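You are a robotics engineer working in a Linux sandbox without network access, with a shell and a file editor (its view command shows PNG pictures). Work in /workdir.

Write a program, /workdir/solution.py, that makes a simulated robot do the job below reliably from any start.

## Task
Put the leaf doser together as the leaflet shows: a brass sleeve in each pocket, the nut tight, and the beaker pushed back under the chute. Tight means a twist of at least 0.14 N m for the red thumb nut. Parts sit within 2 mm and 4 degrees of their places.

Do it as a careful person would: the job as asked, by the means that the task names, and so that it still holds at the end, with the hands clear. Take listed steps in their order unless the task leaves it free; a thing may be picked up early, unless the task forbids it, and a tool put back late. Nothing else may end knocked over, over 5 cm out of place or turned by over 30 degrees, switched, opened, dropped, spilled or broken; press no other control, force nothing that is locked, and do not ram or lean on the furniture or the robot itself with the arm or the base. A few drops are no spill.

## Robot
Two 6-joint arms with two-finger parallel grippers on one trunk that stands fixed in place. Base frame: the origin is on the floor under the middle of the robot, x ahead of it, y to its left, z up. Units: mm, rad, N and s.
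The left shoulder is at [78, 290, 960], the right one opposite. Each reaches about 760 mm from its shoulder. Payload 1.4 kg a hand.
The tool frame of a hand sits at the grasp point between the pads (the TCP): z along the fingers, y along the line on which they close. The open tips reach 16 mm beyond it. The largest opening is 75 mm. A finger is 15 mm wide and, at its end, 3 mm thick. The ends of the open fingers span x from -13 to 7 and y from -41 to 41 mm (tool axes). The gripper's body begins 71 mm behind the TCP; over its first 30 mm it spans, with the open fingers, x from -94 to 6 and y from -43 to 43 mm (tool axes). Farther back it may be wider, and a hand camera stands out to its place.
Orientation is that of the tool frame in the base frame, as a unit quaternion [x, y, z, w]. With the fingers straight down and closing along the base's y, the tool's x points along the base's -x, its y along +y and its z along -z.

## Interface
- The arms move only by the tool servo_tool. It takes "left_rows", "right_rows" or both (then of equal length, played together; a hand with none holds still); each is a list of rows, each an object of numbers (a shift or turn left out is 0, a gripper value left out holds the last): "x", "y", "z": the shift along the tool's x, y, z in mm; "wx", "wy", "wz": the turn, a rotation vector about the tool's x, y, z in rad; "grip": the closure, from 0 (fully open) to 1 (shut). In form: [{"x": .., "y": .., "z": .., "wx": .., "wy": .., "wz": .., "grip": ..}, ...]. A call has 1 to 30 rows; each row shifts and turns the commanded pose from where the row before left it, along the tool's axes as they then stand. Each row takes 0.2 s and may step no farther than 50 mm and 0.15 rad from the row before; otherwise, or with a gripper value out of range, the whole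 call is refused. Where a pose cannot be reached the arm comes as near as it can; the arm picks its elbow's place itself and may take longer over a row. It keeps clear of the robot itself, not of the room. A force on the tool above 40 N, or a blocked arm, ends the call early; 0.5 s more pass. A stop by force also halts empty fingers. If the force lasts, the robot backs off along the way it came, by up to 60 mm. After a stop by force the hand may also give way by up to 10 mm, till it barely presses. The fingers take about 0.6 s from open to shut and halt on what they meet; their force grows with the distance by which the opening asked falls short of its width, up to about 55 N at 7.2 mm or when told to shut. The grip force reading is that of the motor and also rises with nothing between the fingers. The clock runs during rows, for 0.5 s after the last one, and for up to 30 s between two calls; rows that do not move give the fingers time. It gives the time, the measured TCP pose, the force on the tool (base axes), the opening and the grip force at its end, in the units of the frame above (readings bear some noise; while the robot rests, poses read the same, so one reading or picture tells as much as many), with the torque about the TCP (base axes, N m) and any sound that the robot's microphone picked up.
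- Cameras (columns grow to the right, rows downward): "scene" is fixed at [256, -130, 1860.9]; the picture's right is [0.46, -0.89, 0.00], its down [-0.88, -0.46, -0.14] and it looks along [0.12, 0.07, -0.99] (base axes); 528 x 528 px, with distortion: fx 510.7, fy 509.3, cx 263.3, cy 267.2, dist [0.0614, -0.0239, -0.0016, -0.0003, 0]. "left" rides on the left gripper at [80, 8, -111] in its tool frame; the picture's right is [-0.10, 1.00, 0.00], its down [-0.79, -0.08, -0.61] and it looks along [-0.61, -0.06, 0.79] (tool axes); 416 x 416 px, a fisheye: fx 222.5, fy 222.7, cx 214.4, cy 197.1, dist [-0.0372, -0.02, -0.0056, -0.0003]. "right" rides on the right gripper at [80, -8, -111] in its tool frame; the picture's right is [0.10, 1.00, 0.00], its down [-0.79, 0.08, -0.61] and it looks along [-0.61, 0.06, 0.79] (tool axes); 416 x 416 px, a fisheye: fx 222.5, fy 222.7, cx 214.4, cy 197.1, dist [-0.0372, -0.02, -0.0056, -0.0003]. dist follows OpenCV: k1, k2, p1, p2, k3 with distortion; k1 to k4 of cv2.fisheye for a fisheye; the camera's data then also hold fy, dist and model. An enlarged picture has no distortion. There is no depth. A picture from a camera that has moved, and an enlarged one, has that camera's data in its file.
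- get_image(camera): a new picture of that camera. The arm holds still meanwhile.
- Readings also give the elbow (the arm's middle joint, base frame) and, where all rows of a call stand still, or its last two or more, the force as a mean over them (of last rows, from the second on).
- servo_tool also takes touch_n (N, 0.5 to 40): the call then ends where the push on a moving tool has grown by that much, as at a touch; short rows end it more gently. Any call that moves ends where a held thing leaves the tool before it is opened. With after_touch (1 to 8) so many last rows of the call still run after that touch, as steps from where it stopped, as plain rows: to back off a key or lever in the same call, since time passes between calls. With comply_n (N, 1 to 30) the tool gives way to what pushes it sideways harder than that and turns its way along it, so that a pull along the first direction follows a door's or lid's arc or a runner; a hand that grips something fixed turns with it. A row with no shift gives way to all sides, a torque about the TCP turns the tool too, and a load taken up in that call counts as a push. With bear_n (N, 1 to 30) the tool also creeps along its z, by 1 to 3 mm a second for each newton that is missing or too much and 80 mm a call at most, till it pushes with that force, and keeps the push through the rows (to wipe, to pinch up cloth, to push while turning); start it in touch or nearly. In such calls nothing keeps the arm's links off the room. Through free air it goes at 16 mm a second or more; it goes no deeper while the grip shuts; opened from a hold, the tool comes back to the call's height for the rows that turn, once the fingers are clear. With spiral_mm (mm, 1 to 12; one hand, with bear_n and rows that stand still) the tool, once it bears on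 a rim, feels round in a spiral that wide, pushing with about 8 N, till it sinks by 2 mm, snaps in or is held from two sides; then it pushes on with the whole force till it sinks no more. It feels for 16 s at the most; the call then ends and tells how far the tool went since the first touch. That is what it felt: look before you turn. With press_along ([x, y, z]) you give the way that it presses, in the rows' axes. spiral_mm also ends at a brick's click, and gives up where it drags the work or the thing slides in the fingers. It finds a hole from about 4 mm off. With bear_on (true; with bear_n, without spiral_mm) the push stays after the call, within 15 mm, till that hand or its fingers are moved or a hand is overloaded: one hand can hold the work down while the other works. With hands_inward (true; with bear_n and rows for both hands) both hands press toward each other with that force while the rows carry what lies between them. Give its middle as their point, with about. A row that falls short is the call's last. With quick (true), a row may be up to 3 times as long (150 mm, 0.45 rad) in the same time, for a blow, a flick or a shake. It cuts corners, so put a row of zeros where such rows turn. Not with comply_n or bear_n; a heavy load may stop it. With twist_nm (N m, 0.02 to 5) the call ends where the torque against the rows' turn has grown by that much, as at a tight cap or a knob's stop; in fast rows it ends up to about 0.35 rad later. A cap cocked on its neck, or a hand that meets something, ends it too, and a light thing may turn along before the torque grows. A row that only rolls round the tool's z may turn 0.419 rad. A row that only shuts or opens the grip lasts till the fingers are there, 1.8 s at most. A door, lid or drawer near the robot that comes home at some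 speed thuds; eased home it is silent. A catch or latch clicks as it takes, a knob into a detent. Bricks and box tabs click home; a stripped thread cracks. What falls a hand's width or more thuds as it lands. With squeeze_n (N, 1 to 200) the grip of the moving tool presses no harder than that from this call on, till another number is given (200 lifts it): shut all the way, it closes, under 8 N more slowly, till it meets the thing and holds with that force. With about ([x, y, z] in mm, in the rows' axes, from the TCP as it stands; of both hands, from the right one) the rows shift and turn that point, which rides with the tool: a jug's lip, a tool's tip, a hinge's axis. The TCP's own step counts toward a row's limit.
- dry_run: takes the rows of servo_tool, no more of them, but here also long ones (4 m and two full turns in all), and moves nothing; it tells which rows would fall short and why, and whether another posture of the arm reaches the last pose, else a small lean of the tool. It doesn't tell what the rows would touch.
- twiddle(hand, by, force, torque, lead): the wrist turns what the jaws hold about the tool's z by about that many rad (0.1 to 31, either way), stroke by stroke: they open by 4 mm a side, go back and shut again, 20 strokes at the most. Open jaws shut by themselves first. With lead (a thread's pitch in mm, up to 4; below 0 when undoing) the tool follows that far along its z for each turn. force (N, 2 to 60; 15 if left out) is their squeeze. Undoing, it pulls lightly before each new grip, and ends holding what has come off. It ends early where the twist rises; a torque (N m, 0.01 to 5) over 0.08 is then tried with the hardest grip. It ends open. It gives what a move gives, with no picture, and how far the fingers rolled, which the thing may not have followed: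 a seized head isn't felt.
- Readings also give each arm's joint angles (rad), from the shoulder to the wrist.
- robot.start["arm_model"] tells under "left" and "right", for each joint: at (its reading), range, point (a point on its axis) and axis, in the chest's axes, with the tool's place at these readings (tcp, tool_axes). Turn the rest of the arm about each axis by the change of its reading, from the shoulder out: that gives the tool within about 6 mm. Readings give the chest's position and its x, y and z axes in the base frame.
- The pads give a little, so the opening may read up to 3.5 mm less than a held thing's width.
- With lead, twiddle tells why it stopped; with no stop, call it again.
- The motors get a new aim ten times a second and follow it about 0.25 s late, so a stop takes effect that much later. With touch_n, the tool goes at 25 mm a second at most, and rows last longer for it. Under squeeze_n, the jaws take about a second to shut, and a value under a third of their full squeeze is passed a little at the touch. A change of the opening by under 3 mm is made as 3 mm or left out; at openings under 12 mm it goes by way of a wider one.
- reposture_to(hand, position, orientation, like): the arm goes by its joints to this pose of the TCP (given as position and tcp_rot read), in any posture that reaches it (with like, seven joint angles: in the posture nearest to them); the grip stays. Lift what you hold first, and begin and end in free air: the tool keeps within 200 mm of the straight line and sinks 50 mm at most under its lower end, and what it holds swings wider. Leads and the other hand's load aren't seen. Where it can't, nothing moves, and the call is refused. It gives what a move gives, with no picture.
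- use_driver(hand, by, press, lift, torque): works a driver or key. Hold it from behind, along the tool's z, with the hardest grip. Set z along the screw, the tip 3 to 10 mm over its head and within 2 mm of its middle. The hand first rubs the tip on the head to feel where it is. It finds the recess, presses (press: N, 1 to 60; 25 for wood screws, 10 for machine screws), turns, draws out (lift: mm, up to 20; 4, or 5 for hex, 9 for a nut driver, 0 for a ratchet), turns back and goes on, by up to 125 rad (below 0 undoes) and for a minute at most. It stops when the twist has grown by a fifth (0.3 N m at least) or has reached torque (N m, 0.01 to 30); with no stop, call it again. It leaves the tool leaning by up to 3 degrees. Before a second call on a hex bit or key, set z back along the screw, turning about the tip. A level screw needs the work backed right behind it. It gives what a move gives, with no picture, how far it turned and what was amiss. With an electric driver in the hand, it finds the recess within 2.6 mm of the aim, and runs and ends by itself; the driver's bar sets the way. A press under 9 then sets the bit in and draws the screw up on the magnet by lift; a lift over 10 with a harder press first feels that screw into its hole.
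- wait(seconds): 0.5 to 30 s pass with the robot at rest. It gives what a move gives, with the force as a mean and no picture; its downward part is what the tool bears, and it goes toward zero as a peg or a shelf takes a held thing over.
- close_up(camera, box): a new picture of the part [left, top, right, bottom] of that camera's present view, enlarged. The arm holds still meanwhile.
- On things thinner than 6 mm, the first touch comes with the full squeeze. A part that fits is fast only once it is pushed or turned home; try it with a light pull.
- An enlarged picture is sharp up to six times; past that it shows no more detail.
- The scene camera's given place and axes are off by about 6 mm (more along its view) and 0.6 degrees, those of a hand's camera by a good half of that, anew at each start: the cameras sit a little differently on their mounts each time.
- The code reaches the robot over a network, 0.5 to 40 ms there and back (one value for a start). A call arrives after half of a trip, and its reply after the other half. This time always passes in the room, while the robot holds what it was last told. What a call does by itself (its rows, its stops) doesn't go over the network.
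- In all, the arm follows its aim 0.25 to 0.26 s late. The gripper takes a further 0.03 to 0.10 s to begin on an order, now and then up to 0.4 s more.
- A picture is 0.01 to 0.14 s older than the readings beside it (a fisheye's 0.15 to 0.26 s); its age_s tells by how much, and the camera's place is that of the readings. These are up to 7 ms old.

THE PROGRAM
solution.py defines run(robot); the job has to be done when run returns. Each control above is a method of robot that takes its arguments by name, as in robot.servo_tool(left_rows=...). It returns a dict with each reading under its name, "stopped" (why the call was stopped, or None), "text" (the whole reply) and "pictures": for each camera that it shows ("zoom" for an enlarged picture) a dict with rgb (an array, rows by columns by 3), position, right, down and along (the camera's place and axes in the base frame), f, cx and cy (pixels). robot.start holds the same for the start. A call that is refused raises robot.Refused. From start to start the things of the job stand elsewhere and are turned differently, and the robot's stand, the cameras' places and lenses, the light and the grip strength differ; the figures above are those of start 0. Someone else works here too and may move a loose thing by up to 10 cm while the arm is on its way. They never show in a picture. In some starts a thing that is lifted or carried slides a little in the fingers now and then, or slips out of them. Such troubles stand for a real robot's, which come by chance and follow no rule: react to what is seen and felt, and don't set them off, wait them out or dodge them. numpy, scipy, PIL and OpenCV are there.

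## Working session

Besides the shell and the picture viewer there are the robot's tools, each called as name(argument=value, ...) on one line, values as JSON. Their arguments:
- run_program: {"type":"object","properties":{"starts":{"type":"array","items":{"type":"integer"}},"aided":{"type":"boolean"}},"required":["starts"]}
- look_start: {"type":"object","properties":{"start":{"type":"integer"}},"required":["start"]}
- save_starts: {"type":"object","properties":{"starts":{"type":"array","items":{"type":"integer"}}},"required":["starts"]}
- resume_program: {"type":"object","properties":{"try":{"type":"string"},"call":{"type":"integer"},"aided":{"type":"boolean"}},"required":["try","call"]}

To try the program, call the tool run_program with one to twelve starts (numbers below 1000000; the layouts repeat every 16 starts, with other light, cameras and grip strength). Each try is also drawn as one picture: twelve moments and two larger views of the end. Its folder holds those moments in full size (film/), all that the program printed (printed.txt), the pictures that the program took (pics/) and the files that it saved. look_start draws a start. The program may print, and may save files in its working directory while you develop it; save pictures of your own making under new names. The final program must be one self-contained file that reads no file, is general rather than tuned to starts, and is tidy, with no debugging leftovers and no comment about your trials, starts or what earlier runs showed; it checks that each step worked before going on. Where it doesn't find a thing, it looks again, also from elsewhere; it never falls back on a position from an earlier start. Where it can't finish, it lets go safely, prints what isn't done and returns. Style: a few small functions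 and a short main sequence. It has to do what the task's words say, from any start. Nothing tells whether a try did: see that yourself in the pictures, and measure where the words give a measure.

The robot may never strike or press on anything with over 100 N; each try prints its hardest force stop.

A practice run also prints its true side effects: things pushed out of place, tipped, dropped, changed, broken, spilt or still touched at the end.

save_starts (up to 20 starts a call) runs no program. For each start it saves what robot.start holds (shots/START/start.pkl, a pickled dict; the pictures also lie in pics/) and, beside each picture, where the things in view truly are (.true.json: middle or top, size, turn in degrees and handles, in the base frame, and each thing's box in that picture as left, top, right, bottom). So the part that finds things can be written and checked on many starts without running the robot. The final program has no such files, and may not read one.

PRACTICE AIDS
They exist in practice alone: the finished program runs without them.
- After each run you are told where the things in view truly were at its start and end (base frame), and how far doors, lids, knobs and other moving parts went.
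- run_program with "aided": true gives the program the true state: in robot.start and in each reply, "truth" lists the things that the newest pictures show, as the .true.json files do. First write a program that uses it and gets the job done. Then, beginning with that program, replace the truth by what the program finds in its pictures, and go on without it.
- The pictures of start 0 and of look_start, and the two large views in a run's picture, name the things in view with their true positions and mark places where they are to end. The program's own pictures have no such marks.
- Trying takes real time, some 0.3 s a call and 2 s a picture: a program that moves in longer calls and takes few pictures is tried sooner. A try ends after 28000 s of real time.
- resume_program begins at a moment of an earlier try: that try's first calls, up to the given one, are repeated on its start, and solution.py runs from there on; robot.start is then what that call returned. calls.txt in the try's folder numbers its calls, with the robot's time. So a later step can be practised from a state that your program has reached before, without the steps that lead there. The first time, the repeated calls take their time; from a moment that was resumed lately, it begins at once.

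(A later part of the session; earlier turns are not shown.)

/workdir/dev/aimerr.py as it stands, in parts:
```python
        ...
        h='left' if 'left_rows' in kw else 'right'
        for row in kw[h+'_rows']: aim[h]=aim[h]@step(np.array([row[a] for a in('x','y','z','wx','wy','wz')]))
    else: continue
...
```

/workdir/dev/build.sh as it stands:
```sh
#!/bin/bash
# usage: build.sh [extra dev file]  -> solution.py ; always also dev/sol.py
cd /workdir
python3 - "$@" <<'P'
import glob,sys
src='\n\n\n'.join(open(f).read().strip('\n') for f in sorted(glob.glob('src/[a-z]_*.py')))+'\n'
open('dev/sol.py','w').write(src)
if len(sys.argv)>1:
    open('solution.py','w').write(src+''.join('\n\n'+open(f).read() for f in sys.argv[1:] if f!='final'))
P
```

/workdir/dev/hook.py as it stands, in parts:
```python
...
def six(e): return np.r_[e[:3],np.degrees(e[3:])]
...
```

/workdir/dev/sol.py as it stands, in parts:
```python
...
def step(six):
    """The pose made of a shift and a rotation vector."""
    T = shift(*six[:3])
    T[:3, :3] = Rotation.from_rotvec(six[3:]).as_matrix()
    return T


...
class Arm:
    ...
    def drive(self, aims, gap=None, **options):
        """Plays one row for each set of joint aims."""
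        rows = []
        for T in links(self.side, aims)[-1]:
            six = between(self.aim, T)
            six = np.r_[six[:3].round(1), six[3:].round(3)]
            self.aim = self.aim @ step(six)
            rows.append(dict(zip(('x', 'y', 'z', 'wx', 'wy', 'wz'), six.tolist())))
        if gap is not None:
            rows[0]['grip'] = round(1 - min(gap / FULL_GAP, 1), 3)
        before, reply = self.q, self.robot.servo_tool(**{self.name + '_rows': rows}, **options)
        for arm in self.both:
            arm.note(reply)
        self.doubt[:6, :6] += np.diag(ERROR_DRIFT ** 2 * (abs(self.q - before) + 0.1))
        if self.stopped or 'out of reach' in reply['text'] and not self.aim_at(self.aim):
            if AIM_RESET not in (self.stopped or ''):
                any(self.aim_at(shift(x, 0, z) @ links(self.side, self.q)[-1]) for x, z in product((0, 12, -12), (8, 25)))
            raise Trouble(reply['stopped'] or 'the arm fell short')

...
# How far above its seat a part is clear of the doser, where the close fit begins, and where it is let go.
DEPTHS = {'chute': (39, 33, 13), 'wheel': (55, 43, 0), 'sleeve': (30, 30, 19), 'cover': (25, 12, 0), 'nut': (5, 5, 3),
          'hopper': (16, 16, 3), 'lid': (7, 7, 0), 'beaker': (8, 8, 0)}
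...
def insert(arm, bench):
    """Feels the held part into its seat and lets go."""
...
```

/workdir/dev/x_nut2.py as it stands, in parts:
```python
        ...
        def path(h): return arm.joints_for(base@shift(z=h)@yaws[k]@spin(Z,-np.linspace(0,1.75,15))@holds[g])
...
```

```bash
cd /workdir && export OMP_NUM_THREADS=1; python3 - <<'E'
import sys; sys.path.insert(0,'dev'); from ed import sub
sub('e',"six = np.r_[six[:3].round(1), six[3:].round(3)]","six = np.r_[six[:3].round(1), np.radians(np.degrees(six[3:]).round(2))]")
sub('e','"""Plays one row for each set of joint aims."""','"""Plays one row for each set of joint aims; the rows are rounded as the robot rounds them, to keep track of its aim."""')
sub('f',"'nut': (5, 5, 3)","'nut': (5, 5, 0.5)")
for f in ('dev/lagfit.py','dev/aimerr.py'):
    s=open(f).read(); s=s.replace("step(np.array([row[a] for a in('x','y','z','wx','wy','wz')]))","step(np.r_[[row[a] for a in 'xyz'],np.radians(np.degrees([row[a] for a in('wx','wy','wz')]).round(2))])"); open(f,'w').write(s)
E
dev/build.sh; python3 dev/lagfit.py | sed 's/np.float64//g' | head -13; python3 dev/aimerr.py 031_start74 509 518 r; python3 dev/aimerr.py 030_start50 405 413 r | cut -c1-100
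```

```text
2158
1 0 549 [ 4.   0.  -0.3  0. ]  rms 6.1
     fric per arm [-3.0, -1.0, 1.0, 0.0, -2.0, 3.0, -2.0, 0.0, -1.0, 2.0, -0.0, -0.0, -2.0, -1.0, -2.0, 1.0, 0.0, 10.0, 1.0, 1.0, -1.0, 1.0, 3.0, 2.0, -2.0, 1.0, -2.0, -1.0]
1 1 1363 [ 3.7  1.5  0.8 -0.5] {'lid': -0.3, 'wheel': -2.2, 'cover': -1.6, 'nut': -0.3, 'beaker': -0.1, 'hopper': -1.5, 'chute': -0.6, 'sleeve': -0.6} rms 14.1
     fric per arm [-1.0, -0.0, 1.0, 0.0, -2.0, -5.0, -0.0, -0.0, -0.0, -3.0, -1.0, 0.0, -0.0, 1.0, -0.0, -1.0, 0.0, 13.0, -0.0, -1.0, -0.0, -1.0, 1.0, -1.0, 0.0, -2.0, -0.0, -1.0]
1 2 1247 [ 2.4  1.6 -3.3  0.8] {'lid': -0.3, 'wheel': -3.6, 'cover': -3.2, 'nut': -0.4, 'beaker': -0.8, 'hopper': -2.0, 'chute': -1.2, 'sleeve': -1.3} rms 44.8
     fric per arm [-1.0, -0.0, -1.0, -3.0, -3.0, -3.0, -2.0, -2.0, -3.0, -4.0, 1.0, 0.0, -0.0, 1.0, -2.0, -1.0, -1.0, 43.0, -1.0, -2.0, 1.0, -4.0, -2.0, -2.0, -2.0, -4.0, -0.0, -1.0]
1 3 1397 [11.5  0.9 -1.8 -0.4] {'lid': -4.0, 'wheel': -20.2, 'cover': -13.5, 'nut': -1.3, 'beaker': -0.4, 'hopper': -13.4, 'chute': -4.8, 'sleeve': -4.5} rms 40.4
     fric per arm [-2.0, -0.0, -3.0, 0.0, -1.0, 0.0, -1.0, -2.0, 1.0, -2.0, 0.0, -3.0, -1.0, 2.0, -0.0, 1.0, -1.0, 37.0, 1.0, -4.0, -3.0, -4.0, 0.0, -0.0, 0.0, -1.0, -3.0, -2.0]
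1 4 472 [ 9.  10.1  0.4  9.6]  rms 12.4
     fric per arm [0.0, 1.0, -2.0, 2.0, -1.0, -4.0, 1.0, -4.0, -2.0, -0.0, -1.0, -1.0, -2.0, -2.0, 2.0, -1.0, 1.0, 29.0, -1.0, -0.0, -0.0, 1.0, -1.0, 0.0, -3.0, 2.0]
1 5 499 [ 6.9 40.4  1.  37.8]  rms 17.0
     fric per arm [0.0, -0.0, -1.0, -1.0, 1.0, -1.0, -0.0, -0.0, -2.0, -2.0, -0.0, 1.0, 2.0, -3.0, 0.0, -3.0, 1.0, 40.0, -3.0, -1.0, -2.0, 0.0, -2.0, -1.0, -4.0, 2.0]
509 servo r 21 [ -4.  16. -10.   9.  11. -10.] [0.24, 0.74, 1.49, -0.16, 0.64, -0.27]
511 servo r 10 [ -2. -22. -12.  11.   5.  -6.] [0.24, 0.7, 1.35, 0.06, 0.66, -0.3]
512 servo r 17 [  1. -25.  10.  -4. -11.  -5.] [-0.32, 0.62, 1.66, 0.2, 0.23, -1.02]
514 servo r 12 [ -0.  11.  12. -23.   1.  -8.] [-0.22, 0.76, 1.96, -0.66, -0.05, -1.46]
516 servo r 17 [ 0. 22.  2. 29. -1. -5.] [-0.24, 0.89, 1.78, -0.63, -0.0, -1.47]
517 servo r 19 [-1. 24. -0. 35.  7. -6.] [-0.24, 0.88, 1.8, -0.66, -0.02, -1.45]
518 servo r 19 [  1.  15. -10.  14.   7.  -7.] [-0.24, 0.89, 1.83, -0.65, -0.03, -1.44]
406 servo r 18 [  1. -33.  10. -44.   9.   2.] [0.74, 0.62, 1.04, 0.59, 0.12, -0.07]
408 servo r 17 [  1. -27.   8. -27.  10.   0.] [0.74, 0.62, 1.1, 0.52, 0.12, -0.07]
410 servo r 8 [  1. -27.   3. -33.   8.  -0.] [0.74, 0.61, 1.16, 0.46, 0.12, -0.07]
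411 servo r 3 [  2. -28.   5. -41.  10.   2.] [0.74, 0.61, 1.16, 0.47, 0.12, -0.07] right hand out o
412 repos r 0 [-1. -2. -5.  5.  1. -0.] [0.74, 0.62, 1.13, 0.5, 0.12, -0.07]
413 servo r 9 [-0. 10. -5.  8.  1.  2.] [0.74, 0.65, 0.97, 0.63, 0.12, -0.07]
```

```bash
cd /workdir && ls && wc -l src/*.py && cat dev/build.sh && ls dev && ls -d tries/* 2>/dev/null | tail -20
```

```text
dev
pics
runs
shots
show.py
solution.py
src
start0
  127 src/a_geometry.py
  243 src/b_shapes.py
  181 src/c_vision.py
  221 src/d_world.py
  247 src/e_arm.py
  121 src/f_plan.py
  110 src/g_cell.py
  223 src/h_job.py
   83 src/i_main.py
 1556 total
#!/bin/bash
# usage: build.sh [extra dev file]  -> solution.py ; always also dev/sol.py
cd /workdir
python3 - "$@" <<'P'
import glob,sys
src='\n\n\n'.join(open(f).read().strip('\n') for f in sorted(glob.glob('src/[a-z]_*.py')))+'\n'
open('dev/sol.py','w').write(src)
if len(sys.argv)>1:
    open('solution.py','w').write(src+''.join('\n\n'+open(f).read() for f in sys.argv[1:] if f!='final'))
P
__pycache__
ag.py
aimerr.py
base.py
body.py
body2.py
build.sh
cal1.pkl
cal1.py
cal2.py
cal3.py
cfg.txt
dims.py
dims2.py
dims3.py
dims4.py
dims5.py
dv.py
ed.py
feas.py
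fing.py
fing2.py
fl.py
fm.py
fr1.py
hook.py
kin.py
kin_sim.py
lag.pkl
lag.py
lagfit.py
lay.py
los.py
mont.py
near.py
prof.py
reg.pkl
replay0.py
shapes.py
slips.py
sol.py
sv.py
sv2.py
sv3.py
sv4.py
t1.py
t2.py
t3.py
t4.py
t5.py
t6.py
t7.py
t8.py
t9.py
t_bench.py
t_slide.py
tx.py
vis.py
x_body.py
x_cal.py
x_job.py
x_nut.py
x_nut2.py
x_rep.py
x_survey.py
x_sync.py
```

```bash
cd /workdir && cat src/a_*.py src/b_*.py
```

```text
"""Puts the leaf doser together.

Things are found by fitting their outlines to pictures, grasps are planned
against a model of the bench, and the hand cameras guide every fit.
Lengths are in mm, angles in rad, poses are 4 x 4 matrices in the base frame.
"""
from contextlib import suppress
from functools import cached_property
from itertools import product

import cv2
import numpy as np
from numpy.linalg import inv, norm
from scipy.spatial import ConvexHull
from scipy.spatial.transform import Rotation

X, Y, Z = 0, 1, 2
TURN = 2 * np.pi


class Trouble(Exception):
    """A step did not work, but may at another try."""


class Hopeless(Exception):
    """Another try would not help."""


# ---------------------------------------------------------------- geometry

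def shift(x=0, y=0, z=0):
    T = np.tile(np.eye(4), np.broadcast(x, y, z).shape + (1, 1))
    T[..., X, 3], T[..., Y, 3], T[..., Z, 3] = x, y, z
    return T


def spin(axis, angle):
    i, j = (axis + 1) % 3, (axis + 2) % 3
    T = np.tile(np.eye(4), np.shape(angle) + (1, 1))
    T[..., i, i] = T[..., j, j] = np.cos(angle)
    T[..., i, j], T[..., j, i] = -np.sin(angle), np.sin(angle)
    return T


def step(six):
    """The pose made of a shift and a rotation vector."""
    T = shift(*six[:3])
    T[:3, :3] = Rotation.from_rotvec(six[3:]).as_matrix()
    return T


def between(A, B):
    """The step from pose A to pose B, in the axes of A."""
    T = inv(A) @ B
    return np.r_[T[:3, 3], Rotation.from_matrix(T[:3, :3]).as_rotvec()]


def carry(T, points):
    return np.atleast_2d(points) @ np.swapaxes(T[..., :3, :3], -1, -2) + T[..., None, :3, 3]


def angles(count):
    return np.arange(count) * TURN / count


def tilt(T):
    return np.arccos(np.clip(T[Z, Z], -1, 1))


def swing(a, b):
    """The smallest rotation that turns direction a into direction b."""
    axis = np.cross(a, b)
    return step(np.r_[0, 0, 0, axis * np.arctan2(norm(axis), np.dot(a, b)) / (norm(axis) + 1e-12)])


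def spread(*sigmas):
    return np.diag(np.square(sigmas, dtype=float))


# -------------------------------------------------------------- kinematics

SIDES = {'left': 1, 'right': -1}
LIMITS = np.array([[-2.58, -1.535, 0.4, -1.535, -1.535, -2.059], [2.58, 2.059, 3.054, 1.535, 1.535, 2.059]])
AXES = (Z, Y, Y, Y, Z, X)
UPPER, FORE, CRANK, WRIST = 264., 245., 60., 74.1
TOOL = spin(Y, TURN / 4) @ shift(44, 0, 166.3)


def links(side, q):
    """The frames of the six joints and of the tool."""
    offsets = (shift(60, 300 * side, 960), shift(20), shift(z=UPPER) @ spin(Y, -TURN / 4),
               shift(FORE, 0, CRANK), shift(WRIST), np.eye(4))
    frames = [np.eye(4)]
    for offset, axis, angle in zip(offsets, AXES, np.moveaxis(q, -1, 0)):
        frames.append(frames[-1] @ offset @ spin(axis, angle))
    return frames[1:] + [frames[-1] @ TOOL]


def solve(side, T):
    """The joint angles for tool poses; NaN where the arm is too short."""
    W = shift(-60, -300 * side, -960) @ T @ inv(TOOL)
    q0 = np.arctan2(W[..., Y, 3], W[..., X, 3])
    W = spin(Z, -q0) @ W
    bend = np.arctan2(-W[..., Z, X], W[..., X, X])
    out, up = W[..., X, 3] - 20 - WRIST * np.cos(bend), W[..., Z, 3] + WRIST * np.sin(bend)
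    fore = np.hypot(FORE, CRANK)
    cosine = (out ** 2 + up ** 2 - UPPER ** 2 - fore ** 2) / (2 * UPPER * fore)
    elbow = np.arccos(np.where(abs(cosine) < 1, cosine, np.nan))
    q1 = np.arctan2(out, up) - np.arctan2(fore * np.sin(elbow), UPPER + fore * cosine)
    q2 = elbow + np.arctan2(CRANK, FORE)
    return np.stack([q0, q1, q2, bend - q1 - q2 + TURN / 4, np.arcsin(np.clip(W[..., Y, X], -1, 1)),
                     np.arctan2(-W[..., Y, Z], W[..., Y, Y])], -1)


def slack(q):
    """How far the joints are from their limits; the elbow's way to a straight arm counts little."""
    return np.nan_to_num(np.minimum((q - LIMITS[0]) / (1, 1, 3, 1, 1, 1), LIMITS[1] - q), nan=-1).min(-1)


def weight_torques(side, q):
    """About what the arm's own weight puts on each joint, in N m."""
    frames = links(side, q)
    at = [frame[..., :3, 3] for frame in frames]
    masses = ((1, 1.3, (at[1] + at[2]) / 2), (2, 1.0, (at[2] + at[3]) / 2), (3, 0.45, (at[3] + at[4]) / 2),
              (5, 1.0, (at[4] + at[6]) / 2))
    return np.stack([sum(mass * (np.cross(centre - at[j], (0, 0, -9.81e-3)) * frames[j][..., :3, axis]).sum(-1)
                         for link, mass, centre in masses if link >= j) for j, axis in enumerate(AXES)], -1)
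# ------------------------------------------------------------------ shapes

class Shape:
    """A rigid thing of turned walls and convex blocks: what shows of it, what it hides, how near it is."""

    def __init__(self, spacing=1.5):
        self.spacing = spacing
        self.points, self.tangents, self.skin = np.zeros((0, 3)), np.zeros((0, 3)), np.zeros((0, 3))
        self.walls, self.holes, self.blocks, self.solids = [], [], [], []

    @cached_property
    def middle(self):
        return (self.points.min(0) + self.points.max(0)) / 2

    @cached_property
    def radius(self):
        return norm(self.points - self.middle, axis=1).max()

    def curve(self, points, tangents):
        self.points, self.tangents = np.vstack([self.points, points]), np.vstack([self.tangents, tangents])
        return self

    def ring(self, r, z, at=(0, 0), arc=(0, TURN)):
        a = np.linspace(*arc, int(r * (arc[1] - arc[0]) / self.spacing) + 6, endpoint=False)
        return self.curve(np.c_[at[X] + r * np.cos(a), at[Y] + r * np.sin(a), 0 * a + z],
                          np.c_[-np.sin(a), np.cos(a), 0 * a])

    def line(self, *corners):
        for a, b in zip(corners, corners[1:]):
            self.curve(*self.straight(np.array(a, float), np.array(b, float)))
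        return self

    def straight(self, a, b):
        count = int(norm(b - a) / self.spacing) + 1
        return a + np.outer((np.arange(count) + .5) / count, b - a), np.tile((b - a) / norm(b - a), (count, 1))

    def wall(self, a, b, at=(0, 0)):
        """The surface of revolution between two (r, z) corners, with points strewn over it."""
        k = np.arange(int((a[0] + b[0]) * norm(np.subtract(a, b)) / (8 * self.spacing ** 2)))
        r, z = (a + np.outer((k + .5) / max(len(k), 1), np.subtract(b, a))).T
        self.skin = np.vstack([self.skin, np.c_[at[X] + r * np.cos(2.4 * k), at[Y] + r * np.sin(2.4 * k), z]])
        self.walls += [(*at, *a, *b)] if a[0] or b[0] else []

    def lathe(self, profile, at=(0, 0), smooth=()):
        """A turned body from its closed (r, z) profile; the corners listed as smooth show no edge."""
        for a, b in zip(profile, profile[1:] + profile[:1]):
            self.wall(a, b, at)
        for i, (r, z) in enumerate(profile):
            if r and i not in smooth:
                self.ring(r, z, at)
        return self.solid(profile, at)

    def solid(self, profile, at=(0, 0)):
        corners = np.array(profile + [(-r, z) for r, z in profile[::-1]])
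        low, size = corners[:, 1].min(), np.ptp(corners, axis=0) + 20
        inside = np.zeros((int(size[1] * 2), int(size[0] * 2)), np.uint8)
        for half in np.split(corners, 2):
            cv2.fillPoly(inside, [np.round((half + (size[0] // 2, 10 - low)) * 2).astype(np.int32)], 1)
        depth, gap = (cv2.distanceTransform(mask, cv2.DIST_L2, 0) / 2 for mask in (inside, 1 - inside))
        self.solids.append((np.array([*at, low - 10]), (gap - depth)[:, int(size[0] // 2) * 2:]))
        return self

    def bore(self, profile, at):
        self.holes.append((*at, *profile[-1]))
        self.holes.append((*at, *profile[0]))
        self.walls += [(*at, *a, *b) for a, b in zip(profile, profile[1:])]
        for r, z in profile:
            self.ring(r, z, at)
        return self

    def block(self, corners):
        self.blocks.append(np.unique(ConvexHull(corners).equations.round(6), axis=0))
        return self

    def box(self, xs, ys, zs, T=np.eye(4), posts=False):
        outline = [(xs[0], ys[0]), (xs[1], ys[0]), (xs[1], ys[1]), (xs[0], ys[1]), (xs[0], ys[0])]
        low, high = (carry(T, [(*corner, z) for corner in outline]) for z in zs)
        for corners in list(zip(low, high))[:4] if posts else [high]:
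            self.line(*corners)
        return self.block(np.vstack([low, high]))

    def plate(self, r, zs):
        """A disc drawn out to an ear, with edges at the given heights."""
        a = np.arccos((r - 14) / PIN)
        c, s = np.cos(a), np.sin(a)
        for z in zs:
            self.ring(r, z, arc=(a, TURN - a)).ring(14, z, (PIN, 0), (-a, a))
            for side in (1, -1):
                self.line((r * c, side * r * s, z), (PIN + 14 * c, side * 14 * s, z))
        low, high = zs[0], zs[-1]
        self.lathe([(0, low), (r, low), (r, high), (0, high)], smooth=(1, 2))
        ear = ((r - 8, 30), (PIN + 14 * c, 14 * s), (PIN + 14, 4))
        return self.block([(x, side * y, z) for x, y in ear for side in (1, -1) for z in (low, high)])

    def edges(self, eye):
        """Points and tangents of the edges and of the silhouette as seen from the eye."""
        found = [(self.points, self.tangents)]
        for x, y, r0, z0, r1, z1 in self.walls:
            if abs(z1 - z0) > 1.4:
                cosine = (r0 + (r1 - r0) * (eye[Z] - z0) / (z1 - z0)) / (np.hypot(eye[X] - x, eye[Y] - y) + 1e-9)
                for a in (np.arccos(cosine), -np.arccos(cosine)) if abs(cosine) < 1 else ():
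                    a += np.arctan2(eye[Y] - y, eye[X] - x)
                    found.append(self.straight(*(np.array([x + r * np.cos(a), y + r * np.sin(a), z])
                                                 for r, z in ((r0, z0), (r1, z1)))))
        return (np.vstack(column) for column in zip(*found))

    @np.errstate(all='ignore')
    def hides(self, points, eye):
        rays = (eye - points) / norm(eye - points, axis=1, keepdims=True)
        hidden = np.zeros(len(points), bool)
        for x, y, r0, z0, r1, z1 in self.walls:
            flat = points[:, :2] - (x, y)
            if z0 == z1:
                t = (z0 - points[:, Z]) / rays[:, Z]
                hit = flat + t[:, None] * rays[:, :2]
                r = np.hypot(*hit.T)
                face = (t > 0.3) & (r > min(r0, r1)) & (r < max(r0, r1))
                for hx, hy, hr, hz in self.holes:
                    face &= hz != z0 or np.hypot(*(hit + (x - hx, y - hy)).T) > hr
                hidden |= face
                continue
            slope = (r1 - r0) / (z1 - z0)
            r, rate = r0 + slope * (points[:, Z] - z0), slope * rays[:, Z]
            a, b = (rays[:, :2] ** 2).sum(1) - rate ** 2, (flat * rays[:, :2]).sum(1) - r * rate
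            root = np.sqrt(b * b - a * ((flat ** 2).sum(1) - r * r))
            for t in ((root - b) / a, (-root - b) / a):
                z = points[:, Z] + t * rays[:, Z]
                hidden |= (t > 0.3) & (z > min(z0, z1)) & (z < max(z0, z1))
        for planes in self.blocks:
            rate = rays @ planes[:, :3].T + 1e-12
            t = -(points @ planes[:, :3].T + planes[:, 3]) / rate
            hidden |= np.where(rate > 0, t, 1e9).min(1) > np.where(rate < 0, t, 0).max(1).clip(0) + 0.3
        return hidden

    def distance(self, points):
        nearest = np.full(points.shape[:-1], 1e3)
        for origin, grid in self.solids:
            r, z = np.hypot(points[..., X] - origin[X], points[..., Y] - origin[Y]), points[..., Z] - origin[Z]
            i, j = (2 * z).round().clip(0, len(grid) - 1), (2 * r).round().clip(0, grid.shape[1] - 1)
            beyond = np.hypot(z - i / 2, r - j / 2)
            nearest = np.minimum(nearest, grid[i.astype(int), j.astype(int)] + (beyond - 0.4).clip(0) * 0.9)
        for planes in self.blocks:
            nearest = np.minimum(nearest, (points @ planes[:, :3].T + planes[:, 3]).max(-1))
        return nearest


# Measures of the doser, from the point where its spindle's axis meets the board.
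PIN, PITCH_CIRCLE, BASE_TOP, DECK_TOP, BOARD, BOARD_TOP = 73, 40, 14, 112, 10, 740
BASE_X, BASE_Y, BOARD_X, BOARD_Y = (-114.8, 89.8), (-74.8, 74.8), (-123, 117.5), (-360, 360)
TABLE_X, TABLE_Y = (-172.5, 620), (-670, 630)
POCKETS = spin(Z, angles(5)) @ shift(PITCH_CIRCLE)
FINGER = np.array([(6.6, 14.7, -29.5), (6.3, 7.7, -12), (5.6, 3.1, 15.7), (5.6, 0, 15.7), (-5, 0, 14.3),
                   (-18.3, 0.2, 0.5), (-48.9, 2.15, -34.5), (6.9, 1.7, -29.5), (7, 30, -65), (7, 3, -65), (-65, 3, -65)])


def make_stand():
    stand = Shape(2).plate(63, (100, 107, DECK_TOP))
    stand.bore([(18.6, DECK_TOP), (18.6, 107), (14.8, 107), (14.8, 100)], (-PITCH_CIRCLE, 0))
    stand.lathe([(0, DECK_TOP), (6, DECK_TOP), (6, 153.5), (4.7, 155), (3.8, 155), (3.8, 165.5), (2.9, 167), (0, 167)],
                smooth=(2, 4, 5))
    stand.lathe([(0, DECK_TOP), (9, DECK_TOP), (9, 142.4), (5, 142.4), (5, 155), (2, 160), (0, 160)], (PIN, 0), (4,))
    stand.box(BASE_X, BASE_Y, (0, BASE_TOP - 2.2)).box((30.4, 65.6), (-17, 17), (BASE_TOP, 100), posts=True)
    for a in (-.87, 0, .87):
        stand.box((22.5, 26.5), (-10.5, 10.5), (BASE_TOP, 23.5), shift(-PITCH_CIRCLE) @ spin(Z, a))
    return stand


def make_rings():
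    rings = Shape(2).lathe([(14.7, 0), (20.6, 0), (20.6, 16), (14.7, 16)], (-77.5, 135))
    return rings.lathe([(15.7, 0), (21.6, 0), (21.6, 20), (15.7, 20)], (47.5, -290))


def make_wheel():
    wheel = Shape().lathe([(6.45, 0), (59.7, 0), (59.7, 30), (12, 30), (12, 41), (11, 42), (6.45, 42)], smooth=(4,))
    for pocket in POCKETS:
        wheel.bore([(15.45, 30), (15.45, 0)], pocket[:2, 3])
    return wheel


def make_cover():
    cover = Shape().plate(62, (0, 12)).bore([(12.5, 12), (12.5, 0)], (0, 0)).bore([(5.6, 12), (5.6, 0)], (PIN, 0))
    return cover.lathe([(16.6, 12), (20, 12), (20, 28), (16.6, 28)], (PITCH_CIRCLE, 0))


def make_leaflet():
    return Shape(6).box((-206, 206), (0, 304), (-3, 0), spin(Z, -TURN / 4) @ spin(X, 1.05)).block(
        [(x, y, z) for x, z in ((4, 0), (190, 0), (150, 255)) for y in (-206, 206)])


def make_fingers(gap):
    fingers = Shape(1)
    for side in (1, -1):
        corners = (FINGER + (0, gap / 2, 0)) * (1, side, 1)
        fingers.line(*corners[:7]).block(corners[1:8]).block(corners[[0, 1, 6, 7, 8, 9, 10]])
    return fingers


def make_hand(side):
    """Spheres round hand and camera, margins included: x, y, z, radius, and the shift in y for each mm of gap."""
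    finger = Shape(7).line(*FINGER[[8, 0, 1, 2, 4, 5]], (-94, 3, -71)).line(*FINGER[[3, 7, 9]]).line(*FINGER[[0, 6]]).points
    spheres = [(x, way * y, z, 1 + max(0, -z / 15), way / 2) for x, y, z in [*finger, *FINGER] for way in (1, -1)]
    spheres += [(x, y, z, 13, 0) for x in (-86, -58, -30, -2) for y in (-35, 0, 35) for z in (-79, -95)]
    spheres += [(-44, 0, z, 40, 0) for z in (-115, -140, -166)] + [(x, 0, -135, 18, 0) for x in (5, 30, 55)]
    return np.array(spheres + [(89, 8 * side, -123, 29, 0)])


def make_body():
    """The room that the robot keeps free round its trunk and shoulders."""
    body = Shape(50).box((-200, 157), (-520, 520), (0, 852)).box((-200, 80), (-130, 130), (850, 1500))
    for side in SIDES.values():
        body.solid([(0, 850), (70, 850), (70, 1015), (0, 1015)], (60, 300 * side))
    return body


def union(*shapes):
    whole = Shape(shapes[0].spacing)
    for shape in shapes:
        whole.curve(shape.points, shape.tangents)
        whole.walls, whole.holes = whole.walls + shape.walls, whole.holes + shape.holes
        whole.blocks, whole.solids = whole.blocks + shape.blocks, whole.solids + shape.solids
    return whole


SHAPES = {
    'stand': make_stand(),
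    'board': Shape(6).box(BOARD_X, BOARD_Y, (-BOARD, 0)),
    'rings': make_rings(),
    'table': Shape(20).box(TABLE_X, TABLE_Y, (-BOARD - 30, -BOARD)),
    'wall': Shape(50).box((-600, 900), (-750, -655), (-100, 900), posts=True),
    'leaflet': make_leaflet(),
    'chute': Shape(1).lathe([(9.3, 0), (11.3, 0), (14.2, 8), (14.2, 34), (18, 34), (18, 39), (12.3, 39), (12.3, 8)],
                            smooth=(2, 7)),
    'wheel': make_wheel(),
    'sleeve': Shape(1).lathe([(12.3, 0), (14, 0), (14.9, 2.5), (14.9, 27.5), (14, 30), (12.3, 30)], smooth=(2, 3)),
    'cover': make_cover(),
    'nut': Shape(1).lathe([(4, 0), (15, 0), (15, 3), (8.8, 3), (8.8, 19), (15.2, 19), (15.2, 31), (4, 32)]),
    'hopper': Shape(2).lathe([(12.5, 0), (14.4, 0), (15.7, 3), (15.7, 36.5), (40, 73), (40, 115), (38.4, 115),
                              (38.4, 73.5), (12.5, 37)], smooth=(2, 3, 4, 7, 8)),
    'lid': Shape().lathe([(0, 0), (34.4, 0), (36.7, 2.5), (36.7, 7.1), (41, 7.1), (41, 9.5), (40, 10.7), (9, 10.7),
                          (9, 26.2), (7.7, 28), (0, 28)], smooth=(2, 5, 8)),
    'beaker': Shape(1).lathe([(0, 0), (21.5, 0), (21.5, 42), (19.9, 42), (19.9, 2), (0, 2)]),
}
SHAPES['stand and board'] = union(SHAPES['stand'], SHAPES['board'], SHAPES['rings'])
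```

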